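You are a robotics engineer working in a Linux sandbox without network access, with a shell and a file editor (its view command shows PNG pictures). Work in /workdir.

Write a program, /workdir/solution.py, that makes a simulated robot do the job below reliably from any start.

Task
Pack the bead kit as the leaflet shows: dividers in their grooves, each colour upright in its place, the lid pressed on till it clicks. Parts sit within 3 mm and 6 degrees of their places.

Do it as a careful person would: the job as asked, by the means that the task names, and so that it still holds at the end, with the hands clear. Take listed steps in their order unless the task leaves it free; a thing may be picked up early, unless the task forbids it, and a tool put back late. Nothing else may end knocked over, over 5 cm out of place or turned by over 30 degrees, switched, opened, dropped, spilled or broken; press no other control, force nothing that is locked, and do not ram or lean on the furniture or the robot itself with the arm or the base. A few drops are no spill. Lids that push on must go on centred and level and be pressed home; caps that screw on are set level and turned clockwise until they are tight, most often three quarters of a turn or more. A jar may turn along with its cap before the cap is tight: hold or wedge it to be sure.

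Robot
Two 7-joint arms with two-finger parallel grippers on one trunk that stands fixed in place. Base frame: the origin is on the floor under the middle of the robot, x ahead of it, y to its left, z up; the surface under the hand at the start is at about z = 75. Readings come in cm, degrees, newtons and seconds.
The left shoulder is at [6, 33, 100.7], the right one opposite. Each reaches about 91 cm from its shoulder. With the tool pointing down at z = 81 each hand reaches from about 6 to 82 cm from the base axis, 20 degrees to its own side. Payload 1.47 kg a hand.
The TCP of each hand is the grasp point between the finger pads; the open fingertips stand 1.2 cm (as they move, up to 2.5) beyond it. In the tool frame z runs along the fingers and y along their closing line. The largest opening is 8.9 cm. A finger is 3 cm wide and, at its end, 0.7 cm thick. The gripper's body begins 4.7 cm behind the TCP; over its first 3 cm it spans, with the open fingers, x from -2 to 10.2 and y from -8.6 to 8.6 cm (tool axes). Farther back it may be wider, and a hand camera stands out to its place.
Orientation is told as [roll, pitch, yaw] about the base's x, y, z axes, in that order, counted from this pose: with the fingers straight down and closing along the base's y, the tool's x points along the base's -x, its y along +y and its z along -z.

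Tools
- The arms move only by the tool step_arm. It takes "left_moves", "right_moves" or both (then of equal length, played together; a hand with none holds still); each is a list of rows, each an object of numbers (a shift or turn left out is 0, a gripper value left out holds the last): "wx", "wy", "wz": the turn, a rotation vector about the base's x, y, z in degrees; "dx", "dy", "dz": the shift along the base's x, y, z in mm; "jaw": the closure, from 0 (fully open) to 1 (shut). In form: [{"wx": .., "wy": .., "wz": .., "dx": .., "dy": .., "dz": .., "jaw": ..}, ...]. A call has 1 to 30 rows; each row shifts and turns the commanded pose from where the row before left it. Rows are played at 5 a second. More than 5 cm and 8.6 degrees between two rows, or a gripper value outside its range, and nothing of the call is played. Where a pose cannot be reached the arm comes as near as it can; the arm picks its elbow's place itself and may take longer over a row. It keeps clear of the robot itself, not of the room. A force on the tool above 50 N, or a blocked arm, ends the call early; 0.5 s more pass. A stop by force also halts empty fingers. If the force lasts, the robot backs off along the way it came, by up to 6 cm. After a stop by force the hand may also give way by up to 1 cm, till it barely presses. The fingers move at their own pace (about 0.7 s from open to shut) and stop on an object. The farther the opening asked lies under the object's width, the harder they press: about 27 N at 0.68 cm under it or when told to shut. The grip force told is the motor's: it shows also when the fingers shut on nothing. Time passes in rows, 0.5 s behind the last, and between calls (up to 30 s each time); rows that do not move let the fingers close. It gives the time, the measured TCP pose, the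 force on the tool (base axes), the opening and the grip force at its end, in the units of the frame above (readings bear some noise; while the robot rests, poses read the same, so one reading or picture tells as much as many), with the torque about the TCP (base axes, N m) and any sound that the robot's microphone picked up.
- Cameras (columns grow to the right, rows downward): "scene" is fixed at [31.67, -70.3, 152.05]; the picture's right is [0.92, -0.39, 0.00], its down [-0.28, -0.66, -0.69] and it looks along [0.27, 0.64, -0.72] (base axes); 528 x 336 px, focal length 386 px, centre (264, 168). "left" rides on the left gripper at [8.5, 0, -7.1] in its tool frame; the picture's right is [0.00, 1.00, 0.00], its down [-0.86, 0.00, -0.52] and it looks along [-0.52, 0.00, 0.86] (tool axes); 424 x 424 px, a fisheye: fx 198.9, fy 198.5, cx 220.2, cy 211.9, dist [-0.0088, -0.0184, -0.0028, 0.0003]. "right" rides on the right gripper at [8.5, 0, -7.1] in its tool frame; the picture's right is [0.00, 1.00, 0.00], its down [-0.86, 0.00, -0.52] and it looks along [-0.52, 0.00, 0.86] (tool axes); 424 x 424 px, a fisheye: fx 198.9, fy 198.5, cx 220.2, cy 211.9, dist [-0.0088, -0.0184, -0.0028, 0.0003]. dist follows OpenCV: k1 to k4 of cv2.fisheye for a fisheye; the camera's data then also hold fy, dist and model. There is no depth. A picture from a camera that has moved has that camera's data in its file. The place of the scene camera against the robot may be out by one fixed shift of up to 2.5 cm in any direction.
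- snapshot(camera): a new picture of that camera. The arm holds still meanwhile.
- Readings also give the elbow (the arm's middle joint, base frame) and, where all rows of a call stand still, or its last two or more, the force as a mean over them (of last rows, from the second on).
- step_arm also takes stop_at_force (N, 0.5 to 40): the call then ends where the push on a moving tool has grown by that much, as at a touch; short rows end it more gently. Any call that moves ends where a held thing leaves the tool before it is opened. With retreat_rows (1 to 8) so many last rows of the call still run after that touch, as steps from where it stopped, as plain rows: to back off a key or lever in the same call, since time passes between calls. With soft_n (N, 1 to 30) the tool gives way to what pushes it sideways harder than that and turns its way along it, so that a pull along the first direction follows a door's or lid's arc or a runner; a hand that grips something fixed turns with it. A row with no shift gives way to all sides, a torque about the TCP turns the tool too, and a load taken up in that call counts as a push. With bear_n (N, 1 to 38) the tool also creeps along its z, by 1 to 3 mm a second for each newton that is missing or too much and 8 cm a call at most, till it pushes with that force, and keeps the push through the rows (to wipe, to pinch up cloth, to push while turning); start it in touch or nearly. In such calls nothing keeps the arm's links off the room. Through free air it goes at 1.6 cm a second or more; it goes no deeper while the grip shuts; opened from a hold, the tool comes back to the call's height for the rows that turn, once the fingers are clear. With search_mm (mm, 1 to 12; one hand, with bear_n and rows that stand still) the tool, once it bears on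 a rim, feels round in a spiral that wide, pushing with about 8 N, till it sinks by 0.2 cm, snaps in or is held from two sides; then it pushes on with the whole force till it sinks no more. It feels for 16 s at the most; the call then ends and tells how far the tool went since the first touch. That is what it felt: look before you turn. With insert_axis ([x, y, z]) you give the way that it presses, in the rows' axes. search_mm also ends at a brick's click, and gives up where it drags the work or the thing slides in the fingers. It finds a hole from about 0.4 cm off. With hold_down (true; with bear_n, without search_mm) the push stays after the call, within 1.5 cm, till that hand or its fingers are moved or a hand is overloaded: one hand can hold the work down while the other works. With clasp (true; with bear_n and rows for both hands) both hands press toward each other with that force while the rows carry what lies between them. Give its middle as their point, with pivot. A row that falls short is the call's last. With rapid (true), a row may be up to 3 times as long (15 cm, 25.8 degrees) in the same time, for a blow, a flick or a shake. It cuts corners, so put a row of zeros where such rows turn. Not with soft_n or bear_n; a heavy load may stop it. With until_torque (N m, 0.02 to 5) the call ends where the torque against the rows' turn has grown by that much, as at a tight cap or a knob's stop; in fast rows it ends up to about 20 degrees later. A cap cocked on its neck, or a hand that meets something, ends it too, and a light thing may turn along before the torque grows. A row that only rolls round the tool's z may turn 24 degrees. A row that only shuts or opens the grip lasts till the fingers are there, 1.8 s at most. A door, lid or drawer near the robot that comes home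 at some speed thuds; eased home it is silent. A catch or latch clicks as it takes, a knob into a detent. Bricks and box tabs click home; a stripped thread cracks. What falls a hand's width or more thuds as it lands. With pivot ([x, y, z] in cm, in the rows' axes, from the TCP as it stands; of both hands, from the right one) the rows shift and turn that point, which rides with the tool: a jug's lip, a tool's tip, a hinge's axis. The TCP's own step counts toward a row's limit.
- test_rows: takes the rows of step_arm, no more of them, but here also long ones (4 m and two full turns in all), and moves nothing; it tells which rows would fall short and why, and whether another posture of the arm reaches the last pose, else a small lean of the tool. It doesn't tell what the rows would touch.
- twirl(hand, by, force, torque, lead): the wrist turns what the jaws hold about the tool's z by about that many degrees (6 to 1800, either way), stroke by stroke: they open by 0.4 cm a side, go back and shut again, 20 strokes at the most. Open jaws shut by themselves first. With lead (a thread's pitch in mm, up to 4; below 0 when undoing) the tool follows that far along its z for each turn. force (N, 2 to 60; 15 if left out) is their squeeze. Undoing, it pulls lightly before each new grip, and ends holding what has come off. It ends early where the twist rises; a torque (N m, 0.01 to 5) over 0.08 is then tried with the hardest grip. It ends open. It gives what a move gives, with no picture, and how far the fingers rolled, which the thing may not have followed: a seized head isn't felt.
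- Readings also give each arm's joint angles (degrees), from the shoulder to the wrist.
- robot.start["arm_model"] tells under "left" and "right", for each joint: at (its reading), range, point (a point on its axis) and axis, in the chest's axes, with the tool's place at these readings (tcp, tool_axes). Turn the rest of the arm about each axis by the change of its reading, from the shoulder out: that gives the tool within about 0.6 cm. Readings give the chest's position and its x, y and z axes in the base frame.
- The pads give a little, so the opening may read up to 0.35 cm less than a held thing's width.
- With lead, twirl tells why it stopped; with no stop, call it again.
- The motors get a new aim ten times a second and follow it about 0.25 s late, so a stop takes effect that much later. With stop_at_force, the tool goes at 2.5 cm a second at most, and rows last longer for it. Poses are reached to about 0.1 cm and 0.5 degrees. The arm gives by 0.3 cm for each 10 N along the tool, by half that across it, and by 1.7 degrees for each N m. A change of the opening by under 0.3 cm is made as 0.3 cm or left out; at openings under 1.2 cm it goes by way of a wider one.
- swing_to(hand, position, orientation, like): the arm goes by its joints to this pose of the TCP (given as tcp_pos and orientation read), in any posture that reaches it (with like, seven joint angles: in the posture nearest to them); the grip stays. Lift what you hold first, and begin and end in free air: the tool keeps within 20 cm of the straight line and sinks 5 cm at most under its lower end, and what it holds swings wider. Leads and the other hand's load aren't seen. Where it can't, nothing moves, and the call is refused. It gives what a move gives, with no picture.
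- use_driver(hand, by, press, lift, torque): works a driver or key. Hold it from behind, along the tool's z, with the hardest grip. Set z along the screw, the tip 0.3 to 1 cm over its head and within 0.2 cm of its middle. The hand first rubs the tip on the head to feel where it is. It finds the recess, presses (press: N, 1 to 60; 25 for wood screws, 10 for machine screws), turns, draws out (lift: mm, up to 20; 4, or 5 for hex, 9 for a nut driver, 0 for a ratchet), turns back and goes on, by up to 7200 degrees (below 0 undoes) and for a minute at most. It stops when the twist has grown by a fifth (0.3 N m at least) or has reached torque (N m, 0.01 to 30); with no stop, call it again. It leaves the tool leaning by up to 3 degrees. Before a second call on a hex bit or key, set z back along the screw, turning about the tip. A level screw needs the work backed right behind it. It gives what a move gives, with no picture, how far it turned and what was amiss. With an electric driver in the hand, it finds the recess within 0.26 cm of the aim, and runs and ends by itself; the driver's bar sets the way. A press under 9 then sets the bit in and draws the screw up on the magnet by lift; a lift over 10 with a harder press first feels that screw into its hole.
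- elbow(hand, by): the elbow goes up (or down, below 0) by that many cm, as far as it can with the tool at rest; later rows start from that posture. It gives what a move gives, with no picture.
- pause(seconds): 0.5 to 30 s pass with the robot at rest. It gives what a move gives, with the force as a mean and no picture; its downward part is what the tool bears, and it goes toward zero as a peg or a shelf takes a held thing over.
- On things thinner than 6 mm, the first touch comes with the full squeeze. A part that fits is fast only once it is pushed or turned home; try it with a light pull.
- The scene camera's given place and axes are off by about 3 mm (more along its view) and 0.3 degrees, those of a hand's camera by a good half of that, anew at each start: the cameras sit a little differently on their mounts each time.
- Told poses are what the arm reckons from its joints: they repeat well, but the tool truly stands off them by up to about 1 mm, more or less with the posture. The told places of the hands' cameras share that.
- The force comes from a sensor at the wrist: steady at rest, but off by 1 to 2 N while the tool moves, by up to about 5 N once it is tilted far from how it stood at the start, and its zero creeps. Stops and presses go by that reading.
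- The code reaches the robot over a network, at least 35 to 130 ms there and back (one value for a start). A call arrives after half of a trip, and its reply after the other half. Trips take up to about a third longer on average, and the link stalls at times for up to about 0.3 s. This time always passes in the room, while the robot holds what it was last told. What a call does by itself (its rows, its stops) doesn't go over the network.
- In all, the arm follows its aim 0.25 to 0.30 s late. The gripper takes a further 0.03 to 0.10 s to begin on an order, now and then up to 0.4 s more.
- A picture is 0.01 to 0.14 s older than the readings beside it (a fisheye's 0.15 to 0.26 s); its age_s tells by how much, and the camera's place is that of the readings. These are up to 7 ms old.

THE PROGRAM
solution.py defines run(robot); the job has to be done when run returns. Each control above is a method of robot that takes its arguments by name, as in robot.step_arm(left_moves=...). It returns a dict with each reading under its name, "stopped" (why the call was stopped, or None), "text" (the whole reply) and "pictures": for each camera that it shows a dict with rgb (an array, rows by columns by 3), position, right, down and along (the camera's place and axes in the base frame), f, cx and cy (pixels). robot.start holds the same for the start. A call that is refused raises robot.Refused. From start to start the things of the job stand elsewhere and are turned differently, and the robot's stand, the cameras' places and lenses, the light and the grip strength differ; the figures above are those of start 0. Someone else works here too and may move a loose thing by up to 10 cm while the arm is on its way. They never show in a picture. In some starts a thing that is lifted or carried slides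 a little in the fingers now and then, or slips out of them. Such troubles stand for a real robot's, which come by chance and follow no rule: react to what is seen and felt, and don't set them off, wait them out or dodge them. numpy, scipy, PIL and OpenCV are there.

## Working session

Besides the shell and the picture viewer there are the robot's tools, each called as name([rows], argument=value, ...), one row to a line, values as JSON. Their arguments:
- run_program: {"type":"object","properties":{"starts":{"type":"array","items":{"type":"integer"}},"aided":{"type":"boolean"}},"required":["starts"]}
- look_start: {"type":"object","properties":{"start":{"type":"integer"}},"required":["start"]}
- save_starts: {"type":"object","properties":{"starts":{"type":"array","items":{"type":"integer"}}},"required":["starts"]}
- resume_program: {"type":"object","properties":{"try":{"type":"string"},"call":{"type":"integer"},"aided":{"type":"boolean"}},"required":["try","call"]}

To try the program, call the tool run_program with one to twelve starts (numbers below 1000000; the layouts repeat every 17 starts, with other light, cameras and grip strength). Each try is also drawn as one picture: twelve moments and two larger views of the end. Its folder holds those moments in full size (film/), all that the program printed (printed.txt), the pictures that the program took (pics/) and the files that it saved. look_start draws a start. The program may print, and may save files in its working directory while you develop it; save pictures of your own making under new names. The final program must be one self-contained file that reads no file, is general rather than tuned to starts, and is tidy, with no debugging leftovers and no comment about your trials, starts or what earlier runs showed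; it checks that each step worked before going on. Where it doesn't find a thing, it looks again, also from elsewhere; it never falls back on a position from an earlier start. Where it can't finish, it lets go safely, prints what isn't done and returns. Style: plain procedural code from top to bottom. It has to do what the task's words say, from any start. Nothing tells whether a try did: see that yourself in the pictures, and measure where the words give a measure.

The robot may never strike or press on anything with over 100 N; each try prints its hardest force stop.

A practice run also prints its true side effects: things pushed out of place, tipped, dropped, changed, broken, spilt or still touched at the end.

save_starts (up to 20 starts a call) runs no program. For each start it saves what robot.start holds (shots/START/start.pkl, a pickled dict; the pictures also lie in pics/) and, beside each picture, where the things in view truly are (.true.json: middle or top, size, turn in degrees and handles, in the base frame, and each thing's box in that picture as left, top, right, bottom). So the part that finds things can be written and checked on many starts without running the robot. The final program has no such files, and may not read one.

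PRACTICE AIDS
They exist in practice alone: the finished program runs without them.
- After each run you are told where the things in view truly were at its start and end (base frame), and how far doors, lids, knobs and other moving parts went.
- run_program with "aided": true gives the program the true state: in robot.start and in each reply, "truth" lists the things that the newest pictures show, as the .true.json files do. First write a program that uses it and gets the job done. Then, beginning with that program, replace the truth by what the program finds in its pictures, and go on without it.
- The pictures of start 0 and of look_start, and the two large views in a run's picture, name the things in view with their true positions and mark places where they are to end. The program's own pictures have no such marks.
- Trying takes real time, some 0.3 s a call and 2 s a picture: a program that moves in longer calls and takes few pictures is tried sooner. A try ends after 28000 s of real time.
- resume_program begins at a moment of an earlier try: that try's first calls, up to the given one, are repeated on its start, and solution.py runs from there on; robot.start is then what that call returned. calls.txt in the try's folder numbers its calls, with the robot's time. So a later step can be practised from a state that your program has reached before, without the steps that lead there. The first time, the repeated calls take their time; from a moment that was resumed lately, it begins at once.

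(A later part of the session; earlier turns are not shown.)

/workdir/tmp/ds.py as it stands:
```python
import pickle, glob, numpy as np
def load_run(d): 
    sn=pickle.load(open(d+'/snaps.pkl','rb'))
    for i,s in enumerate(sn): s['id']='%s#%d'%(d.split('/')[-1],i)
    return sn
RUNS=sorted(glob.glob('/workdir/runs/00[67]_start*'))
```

```bash
cd /workdir; cat src/3_motion.py src/devtail.py; cat tmp/build.sh
```

```text
# ---------------------------------------------------------------- moving and looking

def call(control, **arguments):
    try:
        state['reading'] = getattr(state['robot'], control)(**arguments)
    except state['robot'].Refused as refusal:
        raise Setback('the robot refused: %s' % refusal)
    return state['reading']['stopped']


def opening_of(hand):
    return state['reading'][hand + '_opening']


def pose_of(hand):
    """The measured [x, y, z, roll, pitch, yaw], with the yaw counted as the wrist is wound."""
    reading = state['reading']
    pose = np.r_[reading[hand + '_tcp_pos'], reading[hand + '_orientation']]
    wound = azimuth(hand, pose) + SIDE[hand] * (180 + reading[hand + '_joint angles'][6])
    pose[5] = wound + wrap(pose[5] - wound)
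    return pose


def azimuth(hand, place):
    return bearing(place[:2] - SHOULDER[hand])


def wrist_yaw(hand, place, yaw, period=360):
    """The same yaw, give or take whole periods, within the wrist's range at this place."""
    beyond = (SIDE[hand] * (yaw - azimuth(hand, place)) + 20) % period - 20
    return azimuth(hand, place) + SIDE[hand] * beyond


def stretch(hand, place, yaw=0, pitch=0):
    """The level distance from the shoulder to the wrist."""
    wrist = place[:2] + WRIST * np.sin(np.radians(pitch)) * heading(yaw)[:2]
    return np.linalg.norm(wrist - SHOULDER[hand])


def strain(hand, place, yaw=0, pitch=0, margin=0):
    """How far a place lies beyond the hand's reach, or within the other arm's room."""
    beyond = max(stretch(hand, place, yaw, pitch) - REACH, -SIDE[hand] * place[1] - CROSSING)
    return max(beyond + margin, 0)


def nearer_hand(place):
    return min(SIDE, key=lambda hand: stretch(hand, place))


def hand_for(*places):
    """The hand at work if it reaches all these places, else the one that reaches them best."""
    return min(SIDE, key=lambda hand: (max(strain(hand, place) for place in places),
                                       hand != state['busy']))


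def tool_pose(tips, yaw, pitch=0):
    """The pose that puts the middle of the fingertips at a place."""
    return np.r_[tips - TIP * tool_axes([0, pitch, yaw])[2], 0, pitch, yaw]


def play(hand, goal, step, opening=None, rest=1, **options):
    """Sends the rows from the hand's aim to the goal. Returns why the call stopped, or None."""
    start = state['aim'][hand]
    way = goal - start
    count = int(np.ceil(max(np.linalg.norm(way[:3]) / step, np.linalg.norm(way[3:]) / 8, 1)))
    if count + rest > 30:
        return (play(hand, start + way / 2, step, opening, 0, **options)
                or play(hand, goal, step, None, rest, **options))
    turns = Rotation.from_euler('xyz', np.linspace(start, goal, count + 1)[:, 3:], degrees=True)
    rows = [dict(zip(('dx', 'dy', 'dz', 'wx', 'wy', 'wz'), map(float, (*way[:3] * 10 / count, *turn))))
            for turn in (turns[1:] * turns[:-1].inv()).as_rotvec(degrees=True)]
    if opening is not None:
        rows[0]['jaw'] = float(np.clip(1 - opening / FULL_OPENING, 0, 1))
    stopped = call('step_arm', **{hand + '_moves': rows + [{'dx': 0}] * rest}, **options)
    state['aim'][hand] = pose_of(hand) if stopped else np.array(goal)
    if stopped and 'left the tool' in stopped:
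        raise Setback('it slipped out of the fingers')
    return stopped


def move(hand, goal, step=3.0, opening=None, rest=1):
    """Goes to a pose through free air and checks that the hand got there."""
    for _ in range(3):
        if play(hand, goal, step, opening, rest):
            raise Setback('the arm met something')
        state['aim'][hand] = goal = np.array(goal)
        miss = pose_of(hand) - goal
        if np.linalg.norm(miss[:3]) < 0.35 and np.linalg.norm(miss[3:]) < 1.2:
            return
        state['aim'][hand] = goal + miss
        if abs(state['reading'][hand + '_joint angles'][0]) > 170:
            straighten(hand)
    raise Setback('the pose is out of reach')


def raised(pose, by):
    return pose + [0, 0, by, 0, 0, 0]


def rise(hand, z, step=1.5):
    aim = state['aim'][hand]
    if aim[2] < z - 0.05:
        move(hand, raised(aim, z - aim[2]), step, rest=0)


def straighten(hand):
    """Swings a twisted arm back to elbow up, where it is clear of the wall and reaches best."""
    if abs(state['reading'][hand + '_joint angles'][2]) < 35:
        return
    pose = state['aim'][hand].copy()
    pose[1:3] = SIDE[hand] * max(SIDE[hand] * pose[1], 8), max(pose[2], TRAVEL + 6)
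    play(hand, pose, 2.0, rest=0)
    way = SIDE[hand] * azimuth(hand, pose)
    wrist = np.clip(SIDE[hand] * pose[5] - way - 180, -170, 170)
    call('swing_to', hand=hand, position=pose[:3].tolist(), orientation=wrap(pose[3:]).tolist(),
         like=[-float(way), 15, 0, 110, 0, 55, float(wrist)])
    call('pause', seconds=0.5)
    state['aim'][hand] = pose_of(hand)


def travel(hand, goal, opening=None, step=3.0):
    """Goes up, across and down to a pose, once the other hand is out of the way."""
    if state['busy'] not in (None, hand):
        park(state['busy'])
    state['busy'] = hand
    rise(hand, TRAVEL - 1)
    straighten(hand)
    above = raised(goal, max(TRAVEL - 1 - goal[2], 0))
    move(hand, above, step, opening, 1 if above[2] > goal[2] else 2)
    if above[2] > goal[2]:
        move(hand, goal, 1.5, rest=2)


def park(hand):
    rise(hand, TRAVEL + 2)
    straighten(hand)
    aim, place = state['aim'][hand], np.array([58, SIDE[hand] * 35, 94])
    if abs(aim[1]) > abs(place[1]):
        move(hand, np.r_[(aim[:3] + place) / 2, aim[3:]], rest=0)
    move(hand, np.r_[place, 0, 0, SIDE[hand] * 60], rest=0)
    state['busy'] = None


def line_up(hand, goal):
    """Comes down to a pose in short stages that take out what the arm is off sideways."""
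    for height in (0.8, 0.4, 0.0):
        error = pose_of(hand) - state['aim'][hand]
        state['aim'][hand] += error * [1, 1, 0, 1, 1, 1]
        if play(hand, raised(goal, height), 1.0, stop_at_force=4):
            return


def lower(hand, z, force=3, step=0.3):
    """Goes straight down to a height, or to a touch. Tells whether it touched."""
    aim = state['aim'][hand]
    return play(hand, raised(aim, z - aim[2]), step, stop_at_force=force) is not None


def wiggle(hand, goal, size):
    """Bears down lightly while sweeping about a pose, along and across the fingers."""
    swing = size * np.array([0.5, 1, 0.5, 0, -0.5, -1, -0.5, 0])[:, None]
    path = goal[:3] + np.r_[swing * heading(goal[5]), swing * heading(goal[5] + 90), np.zeros((4, 3))]
    steps = np.diff(np.r_[[state['aim'][hand][:3]], path], axis=0) * 10
    rows = [{'dx': float(dx), 'dy': float(dy)} for dx, dy, _ in steps]
    stopped = call('step_arm', **{hand + '_moves': rows}, bear_n=3)
    state['aim'][hand][:3] = [*goal[:2], pose_of(hand)[2]]
    if stopped:
        state['aim'][hand] = pose_of(hand)
        raise Setback('it is stuck')


def feel_in(hand, goal, clear, allowed, beyond=0.3):
    """Lowers a held part to a pose, wiggling it where it is held up. Tells whether it went in.

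    The part is clear of everything at that far above the pose, and in when it stops within the
    allowed height of it.
    """
    line_up(hand, raised(goal, clear))
    lower(hand, goal[2] - beyond)
    for size in (0.12, 0.2, 0.2, 0.3):
        if pose_of(hand)[2] > goal[2] + allowed:
            wiggle(hand, goal, size)
    return pose_of(hand)[2] <= goal[2] + allowed


def set_opening(hand, opening):
    jaw = float(np.clip(1 - opening / FULL_OPENING, 0, 1))
    call('step_arm', **{hand + '_moves': [{'jaw': jaw}, {'dx': 0}]})
    return opening_of(hand)


def grip(hand, centre, least, most):
    """Shuts the fingers on a thing and notes where its centre is in the tool's frame."""
    if not least < set_opening(hand, 0) < most:
        raise Setback('the fingers missed it')
    pose = pose_of(hand)
    state['held'] = tool_axes(pose[3:]) @ (centre - pose[:3]) * [1, 0, 1]
    state['width'], state['source'] = opening_of(hand), pose


def carrying_pose(hand, centre, yaw, pitch):
    """The pose that brings the held thing's centre to a place."""
    if opening_of(hand) < state['width'] / 2:
        raise Setback('it is no longer in the fingers')
    return np.r_[centre - state['held'] @ tool_axes([0, pitch, yaw]), 0, pitch, yaw]


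def release(hand, opening):
    state['held'] = None
    set_opening(hand, opening)


def let_go(hand):
    """After a setback: puts back whatever the hand still holds, and lifts the hand clear."""
    try:
        if state['held'] is not None and opening_of(hand) > state['width'] / 2:
            travel(hand, raised(state['source'], 3))
            line_up(hand, raised(state['source'], 1.5))
            lower(hand, TABLE + TIP)
    except Setback:
        pass
    state['held'] = None
    if state['reading'][hand + '_grip_force'] > 5:
        set_opening(hand, opening_of(hand) + 0.8)
    aim = state['aim'][hand]
    play(hand, raised(aim, max(TRAVEL - aim[2], 0)), 1.5)


def look(hand):
    raw = state['robot'].snapshot(camera=hand)['pictures'][hand]
    tool = pose_of(hand)
    tool[:3] = raw['position'] - state['mount'][hand] @ tool_axes(tool[3:])
    return prepare(raw, tool, opening_of(hand), state['offset'][hand])


def view_pose(hand, x, y, z, turn=35):
    """A pose for looking down from a place of the kit frame, drawn into the arm's easy reach."""
    place = from_kit([x, y, z])
    way = azimuth(hand, place)
    place[:2] = SHOULDER[hand] + np.clip(stretch(hand, place), 38, 63) * heading(way)[:2]
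    return np.r_[place, 0, 0, way + SIDE[hand] * turn]


# ================================================================ development only
import pickle, traceback, warnings, time
np.set_printoptions(suppress=True, linewidth=220, precision=2)
_STOP = False
_SN = []; _LOG = open('log.txt', 'w'); _T = {'truth': [], 'known': [], 'elbow': -99, 'tag': ''}
def _log(*a): print(*a, file=_LOG, flush=True)
def _fmt(v):
        return '{%s}' % ' '.join('%s=%s' % (k, _fmt(x)) for k, x in v.items()) if 'rgb' not in v else 'pic%s' % v.get('n', '')
    if isinstance(v, np.ndarray): return str(np.round(v, 2)) if v.size < 8 else 'arr'
    if isinstance(v, (list, tuple)): return '(%s)' % ', '.join(_fmt(x) for x in v)
    if isinstance(v, float): return '%.2f' % v
    return getattr(v, '__name__', str(v))
class _Proxy:
    def __init__(self, robot): self.r = robot; self.start = robot.start; self.Refused = robot.Refused
    def snapshot(self, camera):
        r = self.r.snapshot(camera=camera); rd = state['reading']
        r['pictures'][camera]['n'] = len(_SN)
        _SN.append(dict(pic=r['pictures'][camera], cam=camera, tag=_T['tag'], truth=r.get('truth', []), pos=rd.get(camera + '_tcp_pos'), ori=rd.get(camera + '_orientation'),
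                        op=rd.get(camera + '_opening'), off=state['offset'].get(camera), mount=state['mount'][camera], box=np.array(state.get('box', [0] * 4)), lid=state.get('lid')))
        _log('  snap', len(_SN) - 1, camera)
        for t in r.get('truth', []):
            if 'centre' not in t or not any(k in t['name'] for k in ('pack', 'reel', 'divider', 'lid')): continue
            if all(k['name'] != t['name'] or np.linalg.norm(np.subtract(k['centre'], t['centre'])) > 0.15 or abs(k['tilt'] - t['tilt']) > 2 for k in _T['known']):
                _T['known'].append(t); _log('     TRUTH', t['name'], t['centre'], t['yaw'], t['tilt'])
        return r
    def __getattr__(self, name):
        def f(**kw):
            r = getattr(self.r, name)(**kw)
            h = kw['hand'] if 'hand' in kw else 'left' if 'left_moves' in kw else 'right' if 'right_moves' in kw else state['busy'] or 'left'
            if 'left_elbow' in r: _T['elbow'] = max(_T['elbow'], r['left_elbow'][1] - state.get('box', [0, 0])[1])
            extra = [l for l in r['text'].split('\n') if not l.startswith(('left', 'right', 'chest', 'time', 'stopped', 'stops so'))]
            st = r['stopped'] or ''
            _log('   %.0f' % r['time_s'], h[0], r[h + '_tcp_pos'], r[h + '_orientation'], 'F', r[h + '_wrist_force'], 'op', r[h + '_opening'], 'ey', r[h + '_elbow'][1], 'j3', r[h + '_joint angles'][2], 'j7', r[h + '_joint angles'][6], name if name != 'step_arm' else '',
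                 'TOUCH' if 'as much as was asked' in st else st[:120], extra or '')
            return r
        return f
def _wrap(name, tag=False, extra=None):
    g = globals()[name]
    def f(*a, **k):
        if tag: _T['tag'] = name; _log('>>', name, _fmt(a))
        try: r = g(*a, **k)
        except Setback as e: _log('!! SETBACK in', name, e); raise
        if not tag: _log('  =', name, _fmt(a[:3]) if extra != 'noargs' else '', '->', _fmt(r), extra() if callable(extra) else '')
        return r
    f.__name__ = name; globals()[name] = f
for _n in _TAGS if '_TAGS' in globals() else ('calibrate', 'survey', 'put_divider', 'press_divider', 'put_round', 'pick_round', 'grasp_round', 'set_aside', 'stand_in_cell', 'centre_in_cell', 'put_lid', 'press_lid', 'let_go', 'feel_in', 'wiggle'): _wrap(_n, True)
for _n in ('camera_offset', 'fit_top', 'plan_divider', 'free_spot'): _wrap(_n)
_wrap('fit_outline', extra='noargs'); _wrap('plan_grasp', extra='noargs')
for _n in ('find_dividers', 'find_lid'): _wrap(_n, extra=lambda: _fmt([c for c, p in state['contrasts']]))
_fr = fit_round
def fit_round(pics, kind, place, spacing=0.2):
    r = _fr(pics, kind, place, spacing)
    if len(pics) < 3: _log('  = fit_round', len(pics), _fmt(r), _fmt(np.array([f[0] for f in state['fits']])))
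    return r
_wrap('note_rounds', extra=lambda: '\n      ' + '\n      '.join(_fmt(t) for t in state['loose']))
if _STOP:
    def put_divider(*a): raise SystemExit
_run = run
def run(robot):
    _T['known'] += [t for t in robot.start.get('truth', []) if 'centre' in t and 'tilt' in t]
    for t in _T['known']: _log('     TRUTH', t['name'], t['centre'], t['yaw'], t['tilt'])
    try: _run(_Proxy(robot))
    except SystemExit: pass
    except BaseException: _log(traceback.format_exc()); raise
    finally:
        print('elbow %.1f time %.0f pics %d' % (_T['elbow'], state['reading']['time_s'], len(_SN)))
        pickle.dump(_SN, open('snaps.pkl', 'wb'))
#!/bin/bash
cd /workdir
cat src/[1-9]_*.py > solution.py
[ "$1" = final ] || cat src/devtail.py >> solution.py
python -m py_compile solution.py && wc -l solution.py
```

```bash
cd /workdir; cat src/4_job.py
```

```text
# ---------------------------------------------------------------- getting to know the scene

def locate_box(pics):
    """Takes the box's rough pose from pictures. Tells whether it was found."""
    area = grid(np.arange(25, 95, 0.5), np.arange(-50, 50, 0.5), RIM - 1)
    [(contrast, pose)] = find_rectangles(pics, [box_pink(pic) for pic in pics], area, BOX_HALF, 3,
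                                         np.arange(-90, 90, 2.5))
    if contrast > 0.55:
        state['box'] = pose + [0, 0, 1, 0]
    return contrast > 0.55


def measure_box(pic, reach=8):
    """Updates the box's pose, which has some play in its holder."""
    pose, quality = fit_box(pic, reach)
    if quality < 0.6:
        raise Setback('the box is not where it was')
    state['box'] = pose


def calibrate(hand):
    for attempt in range(4):
        tips = from_kit([-3, 1.5 * attempt * SIDE[hand], RIM + 4])
        travel(hand, tool_pose(tips, state['box'][3]), opening=0)
        call('pause', seconds=0.5)
        pic = look(hand)
        if attempt:
            locate_box([pic])
        state['box'] = fit_box(pic, 16)[0]
        offset = camera_offset(pic)
        if offset is not None:
            state['offset'][hand] = offset
            return
    raise Setback('the %s camera has no clear view of the box' % hand)


def survey(hand, shift=0):
    """Pictures of the hand's half of the mat from several places."""
    pics = []
    for x, y, turn in ((-4, 4, 35), (4, 20, 35), (-10, 20, 35), (-5, 35, 35), (6, 28, 170)):
        travel(hand, view_pose(hand, x + shift, SIDE[hand] * (y - abs(shift)), 93, turn), opening=0)
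        pics.append(look(hand))
    state['views'][hand], state['taken'] = pics, []


def all_views():
    return [pic for pics in state['views'].values() for pic in pics]


def search(find):
    """What a finder finds in the survey pictures; if nothing, it surveys anew."""
    found = find(all_views()) if state['views'] else None
    for shift in (0, 5, -5):
        if found is not None:
            break
        for hand in sorted(SIDE, key=lambda hand: hand != state['busy']):
            survey(hand, shift)
        found = find(all_views())
    if found is None:
        raise Setback('it is nowhere to be seen')
    return found


def get_ready():
    state['offset'] = {hand: np.zeros(3) for hand in SIDE}
    pics = [look(hand) for hand in SIDE]
    for x, y in ((48, 18), (58, 24), (45, 30)):
        if locate_box(pics):
            break
        for hand in SIDE:
            move(hand, np.r_[x, SIDE[hand] * y, 102, state['aim'][hand][3:]])
        pics = [look(hand) for hand in SIDE]
    if 'box' not in state and not locate_box(pics):
        raise Setback('the box is nowhere to be seen')
    for hand in SIDE:
        park(hand)
    for hand in SIDE:
        calibrate(hand)
        survey(hand)
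    pics = all_views()
    state['lid'] = find_lid(pics)
    state['racks'] = [(pose, length) for length in (LONG, SHORT) for pose in find_dividers(pics, length)]


# ---------------------------------------------------------------- dividers

def plan_divider(centre, line, groove, groove_line):
    """The hand, yaw, pitch and grip offset with which both rack and groove are in reach."""
    plans = []
    for hand in SIDE:
        yaw = wrist_yaw(hand, centre, line, 180)
        final = yaw + wrap(groove_line - yaw, 180)
        for pitch in (0, 10, -10, 15, -15, 20, -20, 25, -25):
            shift = 2.3 * np.sign(pitch)
            far = max(strain(hand, place + shift * heading(way), way, pitch, 0.5)
                      for place, way in ((centre, yaw), (groove, final)))
            plans.append((20 * far + abs(pitch) + stretch(hand, centre) / 100, hand, yaw, pitch, shift))
    return min(plans)[1:]


def pick_divider(pose, length, groove):
    """Looks at a standing divider from just above and grips it. Returns the hand."""
    hand, yaw, pitch, shift = plan_divider(pose[:3], pose[3] + 90, groove[:3], groove[3] + 90)
    for _ in range(3):
        travel(hand, tool_pose(pose[:3] + shift * heading(yaw) + 2.5 * UP, yaw, pitch), opening=1.8)
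        pic, rough = look(hand), pose
        pose, quality = fit_outline(pic, pic['white'], rectangle((0.1, length / 2)), pose, 10)
        if quality < 0.6:
            raise Setback('the divider is not where it was')
        yaw += wrap(pose[3] + 90 - yaw, 180)
        if np.linalg.norm(pose[:2] - rough[:2]) < 0.5:
            break
    depth = 1.15 - 1.5 * abs(np.sin(np.radians(pitch)))
    goal = tool_pose(pose[:3] + shift * heading(yaw) - depth * UP, yaw, pitch)
    line_up(hand, raised(goal, 1.5))
    lower(hand, goal[2], 4, 0.6)
    grip(hand, pose[:3], 0.1, 0.5)
    return hand


def groove_of(index):
    """The flat pose of a divider's top edge when it is home; the long divider has index 0."""
    along, turn = (CELL * (2.5 - index), 90) if index else (0, 0)
    return np.r_[from_kit([0, along, FLOOR + DIVIDER_HEIGHT]), state['box'][3] + turn]


def insert_divider(hand, index):
    _, _, _, _, pitch, yaw = state['aim'][hand]
    for _ in range(4):
        yaw += wrap(groove_of(index)[3] + 90 - yaw, 180)
        hover = carrying_pose(hand, groove_of(index)[:3] + (RIM - FLOOR + 1.7) * UP, yaw, pitch)
        rise(hand, hover[2], 1.0)
        move(hand, hover, 2.0, rest=3)
        pic = look(hand)
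        measure_box(pic)
        home = groove_of(index)[:3]
        if index:
            crossing, quality = fit_divider_sides(pic, np.r_[home, state['box'][3]], 7, (0,))
            home += np.clip(crossing[:3] - home, -0.2, 0.2) * 0.7 * (quality > 0.5)
        yaw += wrap(groove_of(index)[3] + 90 - yaw, 180)
        if feel_in(hand, carrying_pose(hand, home, yaw, pitch), RIM - FLOOR + 0.4, 1.5):
            release(hand, 1.5)
            return
    raise Setback('the divider does not go into its grooves')


def press_divider(index):
    """Presses lightly on both halves of a divider. Tells whether it is there, and down."""
    groove = groove_of(index)
    span = (SHORT if index else LONG) / 2 - 2.4
    ends = [groove[:3] + turned([0.3, along, 0], groove[3]) for along in (span, -span)]
    hand = hand_for(*ends)
    for end in ends:
        goal = tool_pose(end - 0.3 * UP, wrist_yaw(hand, groove, groove[3] + 90, 180))
        travel(hand, raised(goal, 4.3), opening=0)
        if not feel_in(hand, goal, 2.4, 0.55):
            raise Setback('the divider stands too high')
        if pose_of(hand)[2] < goal[2]:
            return False
    return True


def put_divider(index):
    if state['stale'] and press_divider(index):
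        return
    length = SHORT if index else LONG
    pose = search(lambda pics: next((pose for pose in find_dividers(pics, length) if all(
        np.linalg.norm(pose[:2] - taken[:2]) > 1.5 for taken in state['taken'])), None))
    insert_divider(pick_divider(pose, length, groove_of(index)), index)
    state['taken'].append(pose)
    if not press_divider(index):
        raise Setback('the divider is not in its grooves')


# ---------------------------------------------------------------- packs and reels

def cell_of(index):
    return from_kit([CELL * (0.5 - index // 5), CELL * (2 - index % 5), FLOOR + HEIGHT / 2])


def note_rounds(pics):
    """Notes the packs and reels that are still to be packed, leaving out false finds."""
    wanted = [kind for index, kind in enumerate(LEAFLET) if index not in state['packed']]
    known = [cell_of(index) for index in state['packed']]
    state['loose'] = []
    for kind in dict.fromkeys(wanted):
        for thing in find_rounds(pics, kind):
            if (kind in wanted and thing['quality'] > 0.45
                    and all(np.linalg.norm(thing['centre'] - place) > 2.4 for place in known)):
                state['loose'].append(thing)
                known.append(thing['centre'])
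                wanted.remove(kind)


def choose_round(index, pics=None):
    """The loose thing for a cell; of two reels, the one on the cell's side."""
    if pics is not None:
        note_rounds(pics)
    side = np.sign(to_kit(cell_of(index))[1])
    things = [thing for thing in state['loose'] if thing['kind'] == LEAFLET[index]]
    return max(things, default=None, key=lambda thing: (
        min(thing['quality'], 0.8) + 0.15 * side * np.sign(to_kit(thing['centre'])[1])))


def clearance(places, own):
    """How far each place is from whatever stands as high as it, but for the thing at own."""
    gaps = [(abs(outside(places, state['box'], BOX_HALF) + 0.11) - 0.11, RIM)]
    gaps += [(outside(places, pose, (0.7, length / 2)), MAT + 1) for pose, length in state['racks']]
    if state['lid'] is not None:
        gaps += [(outside(places, state['lid'], LID_HALF), MAT + LID_PLATE),
                 (outside(places, state['lid'], (0.6, 3.3)), MAT + LID_HANDLE)]
    centres = [cell_of(index) for index in state['packed']]
    centres += [thing['centre'] for thing in state['loose']]
    gaps += [(np.linalg.norm((places - centre)[..., :2], axis=-1) - RADIUS, centre[2] + RADIUS)
             for centre in centres if np.linalg.norm(centre - own) > 2]
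    return np.min([np.where(places[..., 2] < top + 0.2, gap, 99) for gap, top in gaps], 0)


def free_spot(hand, thing, hands):
    """A clear place on the hand's half of the mat that these hands all reach."""
    spots = grid(np.arange(-16, 8.0), SIDE[hand] * np.arange(16, 29.0), MAT).reshape(-1, 3)
    places = from_kit(spots)
    strains = [max(36 - stretch(hand, place), 0) + sum(strain(one, place, margin=2) for one in hands)
               for place in places]
    score = np.minimum(clearance(places, thing['centre']), 5.5) - strains - 0.03 * abs(spots[:, 1])
    return places[score.argmax()]


def plan_fingers(thing, tips, yaw):
    """Finds room for a finger on each side. Returns the room, the tips' middle and the opening."""
    gaps = np.arange(0.05, 0.75, 0.05)
    rooms, faces = [], []
    for side in (1, -1):
        fingers = grid(np.linspace(-1.5, 1.5, 5), side * (RADIUS + gaps + FINGER / 2), 0)
        room = clearance(tips + turned(fingers, yaw), thing['centre']).min(0) - FINGER / 2
        best = np.minimum(room, gaps).argmax()
        rooms.append(min(room[best], gaps[best]))
        faces.append(RADIUS + gaps[best])
    return min(rooms), tips + (faces[0] - faces[1]) / 2 * heading(yaw + 90), sum(faces)


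def plan_grasp(hand, thing):
    """The pose in which to grip a pack or reel, the opening, and the room for the fingers."""
    centre, tilt = thing['centre'], thing['tilt']
    if tilt >= 90 and thing.get('laid'):
        yaw = thing['yaw'] + 180 if tilt == 90 else state['box'][3] + 90 * SIDE[hand]
        tips = centre + 0.4 * axis_of(tilt, thing['yaw']) + 0.5 * tool_axes([0, -25, yaw])[2]
        return tool_pose(tips, wrist_yaw(hand, centre, yaw), -25), 4.6, 0.7
    tips = centre - {0: -0.6, 28: 0.0, 180: -0.6}.get(tilt, 0.8) * UP
    if in_box(centre):
        tips[2] = max(tips[2], FLOOR + DIVIDER_HEIGHT + 0.1)
        first, step = thing['yaw'] if tilt > 45 and tilt != 180 else state['box'][3], 90
    else:
        first, step = (thing['yaw'], 180) if tilt % 180 else (0, 10)
    plans = []
    for yaw in wrist_yaw(hand, centre, first + np.arange(0, 360, step)):
        room, middle, opening = plan_fingers(thing, tips, yaw)
        camera = to_kit(centre - 10 * heading(yaw))[0]
        wound = SIDE[hand] * (yaw - azimuth(hand, centre))
        for pitch in (0, -10, 10, -20, 20):
            cost = (abs(pitch) / 30 - 2 * room - 10 * min(room, 0.1) + abs(wound - 35) / 300
                    + max(10 - wound, wound - 320, 0) / 30 + max(camera - 14, 0) / 3
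                    + strain(hand, centre, yaw, pitch))
            plans.append((cost, tool_pose(middle, yaw, pitch), opening, room))
    return min(plans, key=lambda plan: plan[0])[1:]


def grasp_round(hand, thing):
    """Grips a thing; one that leaves no room for a finger is first drawn toward a cell's middle."""
    goal, opening, room = plan_grasp(hand, thing)
    if room < 0.04 and in_box(thing['centre']):
        top = thing['centre'] + RADIUS * UP
        cell = min(map(cell_of, range(len(LEAFLET))), key=lambda cell: np.linalg.norm(cell - top))
        travel(hand, tool_pose(top + 1.5 * UP, goal[5]), opening=0)
        lower(hand, top[2] + TIP - 0.8, 2)
        way = np.r_[np.clip(cell - top, -1, 1)[:2], np.zeros(4)]
        play(hand, state['aim'][hand] + way, 0.15, rest=2, bear_n=2)
        rise(hand, TRAVEL)
        return False
    travel(hand, raised(goal, 3.8), opening)
    if not feel_in(hand, goal, 2.6 if thing['tilt'] else 1.3, 0.55, 0):
        raise Setback('the fingers are held up')
    grip(hand, thing['centre'], 2.5, 3.7)
    return True


def pick_round(hand, thing):
    """Looks at a thing from the side and from just above, updates its pose, and grips it."""
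    for _ in range(5):
        goal = plan_grasp(hand, thing)[0]
        above = goal.copy()
        above[:3] -= 4.2 * tool_axes(goal[3:])[2]
        easy = from_kit([-6, SIDE[hand] * 14, 0])
        aside = min((thing['centre'] + side * 12 * heading(goal[5] + 90) for side in (1, -1)),
                    key=lambda place: np.linalg.norm((place - easy)[:2]))
        aside = view_pose(hand, *to_kit(aside)[:2], max(TRAVEL, above[2]))
        travel(hand, np.r_[aside[:5], goal[5]], opening=4.6)
        pics = [look(hand)]
        travel(hand, above)
        pics.append(look(hand))
        seen = fit_round(pics, thing['kind'], thing['centre'])
        latest = fit_round(pics[1:], thing['kind'], seen['centre'], 0.4)
        if min(seen['quality'], latest['quality']) < 0.45:
            raise Setback('it is not where it was')
        thing.update(seen)
        change = plan_grasp(hand, thing)[0] - goal
        if np.linalg.norm(change[:3]) < 1.2 and grasp_round(hand, thing):
            rise(hand, max(TRAVEL - 1, goal[2] + 1.5))
            return
    raise Setback('it gives no hold')


def set_aside(hand, thing, hands):
    """Sets the held thing down on a free place: upright if it can, else ready to be stood up."""
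    _, _, _, _, pitch, yaw = state['aim'][hand]
    place, outward = free_spot(hand, thing, hands), state['box'][3] + 90 * SIDE[hand]
    lean = thing['tilt'] * round(heading(thing['yaw']) @ heading(yaw))
    if thing.get('laid') and thing['tilt'] >= 90:
        place, yaw, pitch, tilt = thing['centre'], outward, 52, thing['tilt'] - 90
    elif thing['tilt'] >= 58:
        yaw, tilt = wrist_yaw(hand, place, yaw + outward + 180 - thing['yaw']), max(thing['tilt'], 90)
    else:
        yaw = outward if lean else azimuth(hand, place) + 35 * SIDE[hand]
        pitch, tilt = np.clip(pitch - lean, -25, 50), 0
    centre = np.r_[place[:2], MAT + RADIUS]
    goal = carrying_pose(hand, centre, yaw, pitch)
    move(hand, raised(goal, max(TRAVEL - 1 - goal[2], 5)), 2.0, rest=0)
    move(hand, raised(goal, 1.8), 1.5, rest=0)
    lower(hand, goal[2] - 1.2)
    thing.update(centre=centre, tilt=tilt, yaw=outward + 180, laid=True)
    release(hand, 4.8)
    back = state['aim'][hand].copy()
    back[:3] += 2 * UP - 2 * tool_axes(back[3:])[2]
    move(hand, back, 1.0, rest=0)


def stand_in_cell(hand, index, yaw):
    goal = carrying_pose(hand, cell_of(index), yaw, 0)
    move(hand, raised(goal, 2.4), 1.5, rest=0)
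    line_up(hand, raised(goal, 1.0))
    lower(hand, goal[2] - 0.3)
    release(hand, state['width'] + 0.38)
    rise(hand, TRAVEL - 1, 1.0)


def centre_in_cell(index, allowed):
    """Looks into a cell and moves its thing to the middle. Tells whether it stands there."""
    state['packed'].discard(index)
    hand = hand_for(cell_of(index))
    for _ in range(5):
        travel(hand, np.r_[cell_of(index)[:2], TRAVEL, 0, 0, state['box'][3]], opening=5.5)
        pic = look(hand)
        measure_box(pic)
        centre, quality = fit_top(pic, LEAFLET[index], cell_of(index))
        miss = np.linalg.norm(centre - cell_of(index))
        if quality < 0.6 or miss > 1.4:
            return False
        if miss < allowed:
            state['packed'].add(index)
            return True
        if grasp_round(hand, {'centre': centre, 'tilt': 0}):
            stand_in_cell(hand, index, state['aim'][hand][5])
        allowed = min(allowed + 0.02, 0.24)
    raise Setback('it is off the middle of its cell')


def put_round(index):
    thing = None if state['stale'] else choose_round(index)
    if state['stale'] and centre_in_cell(index, 0.16):
        return
    thing = thing or search(lambda pics: choose_round(index, pics))
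    for _ in range(6):
        hand = nearer_hand(thing['centre'])
        able = [one for one in SIDE if strain(one, cell_of(index)) + strain(one, thing['centre']) == 0]
        if thing['tilt'] == 0 and able and hand not in able:
            hand = able[0]
        pick_round(hand, thing)
        if thing['tilt'] == 0 and hand in able and abs(state['aim'][hand][4]) < 1:
            break
        set_aside(hand, thing, {hand, nearer_hand(cell_of(index))})
    else:
        raise Setback('it will not stand up')
    hover = carrying_pose(hand, cell_of(index), state['box'][3], 0)
    move(hand, raised(hover, TRAVEL - 0.5 - hover[2]), 2.5, rest=3)
    measure_box(look(hand))
    stand_in_cell(hand, index, state['box'][3])
    state['loose'] = [other for other in state['loose'] if other is not thing]
    if not centre_in_cell(index, 0.16):
        raise Setback('it does not stand in its cell')


def check_round(index):
    """Makes sure that a packed thing has kept its place."""
    if state['stale']:
        put_round(index)
    elif not centre_in_cell(index, 0.22):
        raise Setback('it no longer stands in its cell')


# ---------------------------------------------------------------- lid

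def put_lid():
    pose = search(find_lid)
    hand = nearer_hand(state['box'])
    handle = (LID_HANDLE - LID_PLATE) * UP
    for height in (8, 2):
        yaw = wrist_yaw(hand, pose, pose[3] + 90, 180)
        travel(hand, tool_pose(pose[:3] + handle + height * UP, yaw), opening=4)
        pic = look(hand)
        pose, quality = fit_outline(pic, pic['white'], rectangle(LID_HALF), pose, 10)
        if quality < 0.5:
            raise Setback('the lid is not where it was')
    yaw = wrist_yaw(hand, pose, pose[3] + 90, 180)
    goal = tool_pose(pose[:3] + handle - 1.6 * UP, yaw)
    line_up(hand, raised(goal, 1.8))
    lower(hand, goal[2], 4, 0.6)
    grip(hand, pose[:3], 0.9, 1.5)

    yaw = wrist_yaw(hand, state['box'], state['box'][3] + 90, 180)
    goal = carrying_pose(hand, from_kit([0, 0, RIM + 0.3]), yaw, 0)
    rise(hand, goal[2] + 3, 1.0)
    move(hand, raised(goal, 3), 1.5)
    feel_in(hand, goal, 1.6, 0.6)
    release(hand, 3)
    press_lid(hand)


def press_lid(hand):
    top = RIM + 0.3 + LID_HANDLE - LID_PLATE + TIP
    rise(hand, top + 1.2)
    set_opening(hand, 0)
    if not lower(hand, top - 0.6, 4) or pose_of(hand)[2] > top + 0.35:
        raise Setback('the lid does not sit level on the box')
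    for force in (12, 20, 26, 32, 38, 38):
        play(hand, state['aim'][hand], 1.0, rest=8, bear_n=force)
        if 'snap' in state['reading']['text']:
            rise(hand, TRAVEL + 4)
            return
    raise Setback('the lid does not click')


# ---------------------------------------------------------------- the job

def attempt(what, step, *arguments):
    """Does a step, with fresh looks after each setback. Tells whether it got done."""
    state['stale'] = False
    for _ in range(6):
        try:
            step(*arguments)
            return True
        except Setback as setback:
            print('%s: %s.' % (what, setback))
            state['stale'] = True
            state['views'].clear()
            if state['busy']:
                let_go(state['busy'])
    return False


def run(robot):
    state.clear()
    state.update(robot=robot, reading=robot.start, aim={}, views={}, busy=None, held=None, taken=[],
                 mount={}, packed=set(), loose=[])
    for hand in SIDE:
        state['aim'][hand] = pose = pose_of(hand)
        state['mount'][hand] = tool_axes(pose[3:]) @ (robot.start['pictures'][hand]['position'] - pose[:3])
    steps = [('looking round', get_ready), ('long divider', put_divider, 0)]
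    steps += [('short divider %d' % n, put_divider, n) for n in range(1, 5)]
    steps += [('cell %d (%s)' % (n + 1, kind), put_round, n) for n, kind in enumerate(LEAFLET)]
    steps += [('check of cell %d' % (n + 1), check_round, n) for n in (9, 4, 3, 8, 7, 2, 1, 6, 5, 0)]
    steps += [('lid', put_lid)]
    for done, step in enumerate(steps):
        if not attempt(*step):
            print('Not done:', ', '.join(step[0] for step in steps[done:]))
            break
    else:
        print('The kit is packed and its lid has clicked.')
    if state['busy']:
        attempt('moving clear', park, state['busy'])
```

```bash
cd /workdir
tmp/build.sh; cat tmp/sh.sh tmp/zoom.py tmp/show.py tmp/lib.py; ls runs | tail -20; tmp/sh.sh 019_start12 put_lid 30 200
```

```text
1257 solution.py
#!/bin/bash
# sh.sh RUN pattern count [width] [nth]
n=$(grep -n "$2" /workdir/runs/$1/log.txt | sed -n "${5:-1}p" | cut -d: -f1); sed -n "$((n)),$((n+$3))p" /workdir/runs/$1/log.txt | sed -e 's/, /,/g; s/kind=//; s/centre=//; s/quality=/q/; s/gain=/g/; s/  */ /g; s/ ey .* j7 [-0-9.]*//' | cut -c1-${4:-150}
from lib import *
# zoom.py RUN k size  idx:x,y,z ...
sn=load_run('/workdir/runs/'+sys.argv[1]); k=float(sys.argv[2]); w,h=map(int,sys.argv[3].split('x')); ims=[]
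for a in sys.argv[5:]:
    i,p=a.split(':'); s=sn[int(i)]; state['box']=s['box']; pic=Q(s)
    px=project(pic,np.array(list(map(float,p.split(',')))))
    im=cv2.getRectSubPix(pic['rgb'],(w,h),tuple(map(float,px)))
    im=cv2.resize(im,None,fx=k,fy=k,interpolation=cv2.INTER_CUBIC); im=np.clip(im*(230/np.percentile(im,99)),0,255)
    ims.append(label(np.uint8(im),i+' '+s['tag']))
sheet(ims,int(sys.argv[4]))
import sys; sys.path.insert(0,'/workdir/tmp')
from ds import *; from cam import *
# usage: show.py run out scale cols idx...
sn=load_run('/workdir/runs/'+sys.argv[1]); sc=float(sys.argv[3]); cols=int(sys.argv[4])
ims=[]
for i in sys.argv[5:]:
    s=sn[int(i)]; im=cv2.resize(s['pic']['rgb'],None,fx=sc,fy=sc,interpolation=cv2.INTER_CUBIC)
    cv2.putText(im,'%s %s %s'%(i,s['tag'],s['cam']),(2,14),0,0.5,(255,255,0),1); ims.append(im)
H=max(i.shape[0] for i in ims);W=max(i.shape[1] for i in ims)
ims=[cv2.copyMakeBorder(i,0,H-i.shape[0],0,W-i.shape[1],0) for i in ims]
while len(ims)%cols: ims.append(np.zeros_like(ims[0]))
save(sys.argv[2],np.vstack([np.hstack(ims[i:i+cols]) for i in range(0,len(ims),cols)]))
import sys; sys.path.insert(0,'/workdir/tmp')
import warnings; warnings.filterwarnings('ignore')
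exec(open('/workdir/src/1_head.py').read()+open('/workdir/src/2_vision.py').read())
from ds import load_run, RUNS
from cam import save
import pickle
def P(s,offset=np.zeros(3)): return prepare(s['pic'],np.r_[s['pos'],s['ori']],s['op'],offset)
def setbox(sn):
    X,Y,_=[t for t in sn[0]['truth'] if 'long' in t['name']][0]['centre']; state['box']=np.array([X-9.5,Y,RIM,0]); return X,Y
def sheet(ims,cols,f='/workdir/tmp/a.png'):
    ims=[np.dstack([i]*3) if i.ndim==2 else i for i in ims]
    H=max(i.shape[0] for i in ims);W=max(i.shape[1] for i in ims)
    ims=[cv2.copyMakeBorder(np.uint8(i),0,H-i.shape[0],0,W-i.shape[1],0) for i in ims]
    while len(ims)%cols: ims.append(np.zeros_like(ims[0]))
    save(f,np.vstack([np.hstack(ims[i:i+cols]) for i in range(0,len(ims),cols)]))
def label(im,t):
    im=np.ascontiguousarray(im); cv2.putText(im,t,(2,12),0,0.42,(255,255,0),1); return im
def load2(d):
    """dataset with the TCP taken from the camera's place, and per-hand offsets"""
    sn=load_run(d); setbox(sn); mount={}
    for s in sn[:3]:
        if s['cam']!='scene': mount[s['cam']]=tool_axes(s['ori'])@(np.array(s['pic']['position'])-s['pos'])
    for s in sn:
        if s['cam']!='scene': s['pos']=np.array(s['pic']['position'])-mount[s['cam']]@tool_axes(s['ori'])
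    off={}
    for h in SIDE:
        o=[camera_offset(P(s)) for s in sn if s['cam']==h and s['tag'] in('long over','short over') and s['op']>.1 and abs(s['ori'][1])<3]
        o=[v for v in o if v is not None]
        off[h]=np.median(o,0) if o else None; off[h+'all']=o
    return sn,off
import glob
def load3(d):
    """new-style dataset: returns snaps, list of true rounds (start)"""
    sn=load_run(d); state['box']=[s for s in sn if s['tag']=='survey'][-1]['box'].copy()
    return sn
def Q(s): 
    return prepare(s['pic'],np.r_[s['pos'],s['ori']],s['op'],s['off'])
def true_rounds(sn):
    T={}
    for s in sn:
        for t in s['truth']:
            if 'pack' in t['name'] or 'reel' in t['name']: T[tuple(t['centre'])]=t
    return list(T.values())
SURVEYS=sorted(glob.glob('/workdir/runs/010_*'))+['/workdir/runs/009_start2']
011_start4
012_start11
012_start12
012_start2
012_start5
013_start5
014_start5
015_start12
015_start5
015_start7
015_start8
016_start12
017_start12
018_start6
019_start1
019_start12
019_start6
019_start7
020_start6
021_start6
>> put_lid ()
 = find_lid ((pic3,pic4,pic5,pic6,pic7,pic9,pic10,pic11,pic12,pic13)) -> [50.64 -9.86 77.62 0. ] (0.79)
 774 r [50.61,-9.96,90.25] [0.0,0.1,-89.8] F [-0.2,-0.1,-0.4] op 4.04 
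 snap 79 right
 = fit_outline -> ([50.16 -9.86 77.62 0.26],0.00) 
!! SETBACK in put_lid the lid is not where it was
>> let_go (right)
 775 r [50.62,-9.96,90.24] [0.0,0.1,-89.8] F [-0.5,0.0,-0.4] op 4.04 
>> put_lid ()
>> survey (right,0)
 778 r [59.92,-14.25,92.99] [0.0,-0.2,-15.8] F [-0.3,0.2,-0.4] op 0.0 
 snap 80 right
 780 r [67.97,-30.19,92.98] [-0.1,0.1,-32.5] F [-0.4,0.3,-0.5] op 0.0 
 snap 81 right
 783 r [53.96,-30.21,92.98] [0.0,0.0,-31.7] F [-0.4,0.1,-0.1] op 0.0 
 snap 82 right
 785 r [59.06,-45.21,92.93] [0.1,-0.2,-47.9] F [-0.3,0.5,-0.1] op 0.0 
 snap 83 right
 789 r [68.83,-38.01,92.95] [0.1,0.1,-174.6] F [-0.1,0.4,0.0] op 0.0 
 snap 84 right
>> survey (left,0)
 791 r [63.4,-36.52,93.47] [0.1,0.1,-174.6] F [0.0,0.4,-0.1] op 0.0 
 794 r [58.02,-35.03,93.92] [0.2,0.0,-60.0] F [-0.3,0.6,-0.1] op 0.0 
 798 l [56.99,-4.0,93.04] [0.2,0.2,-1.2] F [-0.4,0.0,0.0] op 0.0 
 snap 85 left
 801 l [65.07,11.05,93.03] [0.2,0.1,14.3] F [-0.4,-0.2,0.0] op 0.0 
 snap 86 left
 803 l [53.76,9.91,93.01] [0.2,0.1,9.1] F [-0.3,0.2,-0.2] op 0.0 
 snap 87 left
 805 l [58.68,24.94,93.05] [0.2,0.1,26.0] F [-0.3,0.0,-0.1] op 0.0 
 snap 88 left
```

```bash
cd /workdir/tmp; grep -n "TRUTH.*lid" ../runs/019_start12/log.txt ../runs/019_start1/log.txt; ./sh.sh 019_start1 put_lid 5 200; ./sh.sh 019_start6 put_lid 9 200; python show.py 019_start12 a.png 1.6 2 79 90
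```

```text
../runs/019_start12/log.txt:16:     TRUTH bead kit lid [50.8, -10.0, 78.0] -90.0 0
../runs/019_start12/log.txt:363:     TRUTH bead kit lid [50.3, -13.0, 78.0] -90.0 0
../runs/019_start1/log.txt:16:     TRUTH bead kit lid [40.8, -10.0, 78.0] -90.0 0
../runs/019_start1/log.txt:343:     TRUTH bead kit lid [41.6, -7.1, 78.0] -89.0 0
>> put_lid ()
 = find_lid ((pic3,pic4,pic5,pic6,pic7,pic9,pic10,pic11,pic12,pic13)) -> [40.78 -9.69 77.62 0. ] (0.58,0.56,0.54,0.52,0.51,0.48,0.47,0.47)
 782 r [40.71,-9.62,90.35] [0.4,0.1,-89.7] F [0.8,0.5,0.5] op 3.97 
 snap 84 right
 = fit_outline -> ([41.47 -9.69 77.62 0.65],0.00) 
!! SETBACK in put_lid the lid is not where it was
>> put_lid ()
>> survey (left,0)
 876 l [44.74,13.92,93.0] [-0.1,0.5,8.5] F [0.6,-0.6,0.0] op 0.0 
 snap 83 left
 878 l [52.75,29.9,93.07] [0.2,0.5,31.1] F [0.5,-0.4,0.2] op 0.0 
 snap 84 left
 880 l [43.73,29.48,92.99] [0.0,0.3,29.5] F [0.7,-0.6,0.2] op 0.0 
 snap 85 left
 882 l [43.89,44.88,93.07] [0.0,0.1,52.4] F [0.7,-0.9,0.2] op 0.0 
 snap 86 left
```

View /workdir/tmp/a.png

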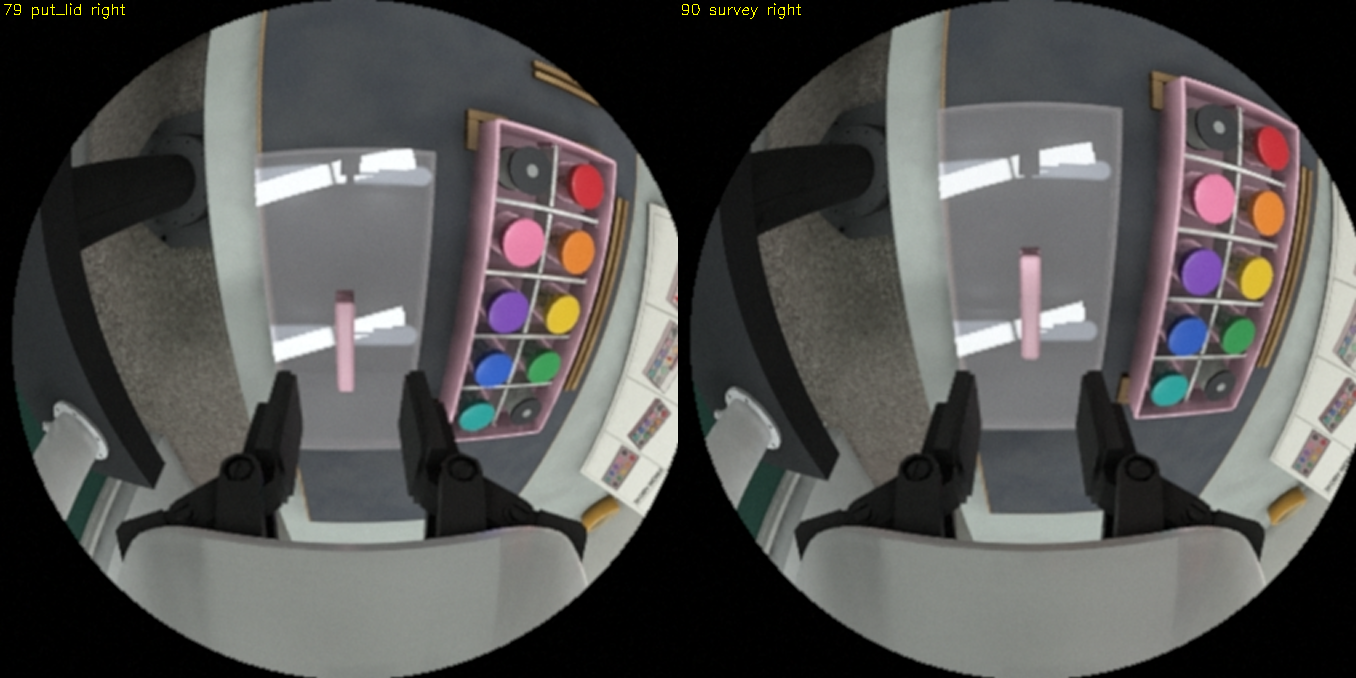

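```bash
cd /workdir/tmp; n=$(grep -n ">> put_round (9)" ../runs/019_start6/log.txt | head -1 | cut -d: -f1); sed -n "$((n+20)),$((n+90))p" ../runs/019_start6/log.txt | sed -e 's/, /,/g; s/kind=//; s/centre=//; s/quality=/q/; s/gain=/g/; s/  */ /g; s/ ey .* j7 [-0-9.]*//' | cut -c1-130
```

```text
 728 r [60.71,-13.91,80.77] [0.4,0.0,-19.9] F [0.1,0.6,0.2] op 3.2 
 729 r [60.77,-13.94,85.04] [0.4,0.0,-19.9] F [0.3,0.6,0.1] op 3.2 
 732 r [46.55,0.23,85.56] [0.1,0.0,0.0] F [0.1,0.5,-0.2] op 3.2 
 snap 67 right
 TRUTH pony bead pack [46.6,0.2,82.5] -133.0 0
 = fit_outline -> ([49.07 10.03 79.8 -0.06],1.00) 
>> stand_in_cell (right,9,-0.06)
 734 r [46.6,0.14,83.56] [0.1,0.0,0.0] F [-0.1,0.5,0.3] op 3.2 
 735 r [46.57,0.32,83.01] [0.1,0.0,0.0] F [0.1,0.6,0.1] op 3.2 
 736 r [46.51,0.2,82.57] [0.1,0.0,0.0] F [0.5,0.7,0.1] op 3.2 
 737 r [46.63,0.19,82.2] [0.1,0.0,0.0] F [0.5,0.8,0.2] op 3.2 
 738 r [46.67,0.23,81.54] [0.1,0.0,0.0] F [0.2,0.6,0.8] op 3.2 TOUCH 
 740 r [46.66,0.23,81.54] [0.1,0.0,0.0] F [0.2,1.0,0.6] op 3.55 
 741 r [46.62,0.19,85.01] [0.1,0.0,0.0] F [0.2,0.4,0.1] op 3.55 
>> centre_in_cell (9,0.16)
 742 r [46.53,0.21,85.95] [0.1,0.0,0.0] F [0.0,0.6,0.1] op 5.44 
 snap 68 right
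 TRUTH pony bead pack [46.5,14.8,78.1] 64.0 0
 TRUTH pony bead pack [46.5,4.9,78.1] -34.0 0
 TRUTH pony bead pack [46.7,0.1,78.1] -133.0 0
 = fit_outline -> ([48.98 9.82 79.8 -0.2 ],1.00) 
 = fit_outline -> ([46.76 0.05 79.6 0. ],1.00) 
 = fit_top (pic68,teal,[46.5 0.03 78.1 ]) -> ([46.76 0.05 78.1 ],1.00) 
>> grasp_round (right,{[46.76 0.05 78.1 ] tilt=0})
 = plan_grasp -> ([46.76 0.23 81.16 0. 0. -0.2 ],3.85,0.14) 
 744 r [46.68,0.25,84.99] [-0.1,0.0,-0.5] F [0.1,0.4,0.1] op 3.87 
 745 r [46.68,0.25,84.99] [-0.1,0.0,-0.5] F [0.0,0.5,-0.1] op 3.87 
>> feel_in (right,[46.76 0.23 81.16 0. 0. -0.2 ],1.30,0.55,0)
 747 r [46.81,0.16,83.22] [-0.1,0.0,-0.1] F [0.1,0.6,0.4] op 3.84 
 748 r [46.75,0.32,82.83] [-0.1,0.0,0.0] F [0.5,0.9,0.4] op 3.84 
 749 r [46.73,0.23,82.4] [-0.1,0.0,0.0] F [0.4,0.6,0.4] op 3.84 
 750 r [46.72,0.21,82.21] [-0.1,0.0,0.0] F [0.3,0.7,1.1] op 3.87 TOUCH 
>> wiggle (right,[46.76 0.23 81.16 0. 0. -0.2 ],0.12)
 754 r [46.76,0.2,82.19] [0.0,-0.1,-0.5] F [-0.6,0.6,3.5] op 3.87 
>> wiggle (right,[46.76 0.23 81.16 0. 0. -0.2 ],0.20)
 759 r [46.82,0.25,82.15] [0.1,-0.1,-0.5] F [0.0,0.8,3.2] op 3.87 
>> wiggle (right,[46.76 0.23 81.16 0. 0. -0.2 ],0.20)
 764 r [46.82,0.27,82.11] [0.1,-0.2,-0.5] F [0.5,1.3,3.2] op 3.84 
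>> wiggle (right,[46.76 0.23 81.16 0. 0. -0.2 ],0.30)
 768 r [46.81,0.24,82.15] [0.1,-0.1,-0.5] F [0.2,1.4,2.8] op 3.84 
!! SETBACK in grasp_round the fingers are held up
!! SETBACK in centre_in_cell the fingers are held up
!! SETBACK in put_round the fingers are held up
>> let_go (right)
 770 r [46.82,0.25,85.85] [0.2,-0.1,-0.5] F [0.5,0.4,0.2] op 3.84 
>> put_round (9)
>> centre_in_cell (9,0.16)
 771 r [46.51,0.02,85.82] [0.2,-0.1,-0.5] F [0.4,0.8,0.0] op 5.44 
 snap 69 right
 = fit_outline -> ([49.02 9.81 79.8 -0.17],1.00) 
 = fit_outline -> ([46.79 0.04 79.6 0. ],1.00) 
 = fit_top (pic69,teal,[46.55 0.02 78.1 ]) -> ([46.79 0.04 78.1 ],1.00) 
>> grasp_round (right,{[46.79 0.04 78.1 ] tilt=0})
 = plan_grasp -> ([46.79 0.21 81.16 0. 0. -0.17],3.85,0.14) 
 772 r [46.84,0.18,84.84] [0.2,-0.1,-0.5] F [0.4,0.4,0.5] op 3.84 
 774 r [46.83,0.19,84.84] [0.2,-0.1,-0.5] F [0.6,0.7,0.5] op 3.84 
>> feel_in (right,[46.79 0.21 81.16 0. 0. -0.17],1.30,0.55,0)
 775 r [46.81,0.21,83.13] [0.1,0.0,0.0] F [0.5,0.4,0.2] op 3.84 
 776 r [46.75,0.27,82.68] [0.1,0.0,0.0] F [0.4,0.4,0.7] op 3.84 
 777 r [46.79,0.13,82.28] [0.1,0.1,-0.5] F [0.3,0.3,0.3] op 3.87 
 778 r [46.82,0.16,82.24] [0.0,0.0,-0.6] F [0.1,0.0,1.1] op 3.87 TOUCH 
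>> wiggle (right,[46.79 0.21 81.16 0. 0. -0.17],0.12)
 783 r [46.78,0.22,82.18] [-0.1,-0.1,-0.5] F [0.5,1.0,3.2] op 3.84 
>> wiggle (right,[46.79 0.21 81.16 0. 0. -0.17],0.20)
 788 r [46.78,0.26,82.13] [-0.1,0.0,-0.5] F [-0.1,1.1,2.9] op 3.87 
>> wiggle (right,[46.79 0.21 81.16 0. 0. -0.17],0.20)
 792 r [46.77,0.21,82.18] [-0.2,0.1,-0.5] F [-0.8,0.4,3.5] op 3.87 
>> wiggle (right,[46.79 0.21 81.16 0. 0. -0.17],0.30)
 797 r [46.8,0.26,82.11] [-0.1,0.0,-0.5] F [0.2,1.0,3.3] op 3.84 
!! SETBACK in grasp_round the fingers are held up
!! SETBACK in centre_in_cell the fingers are held up
```

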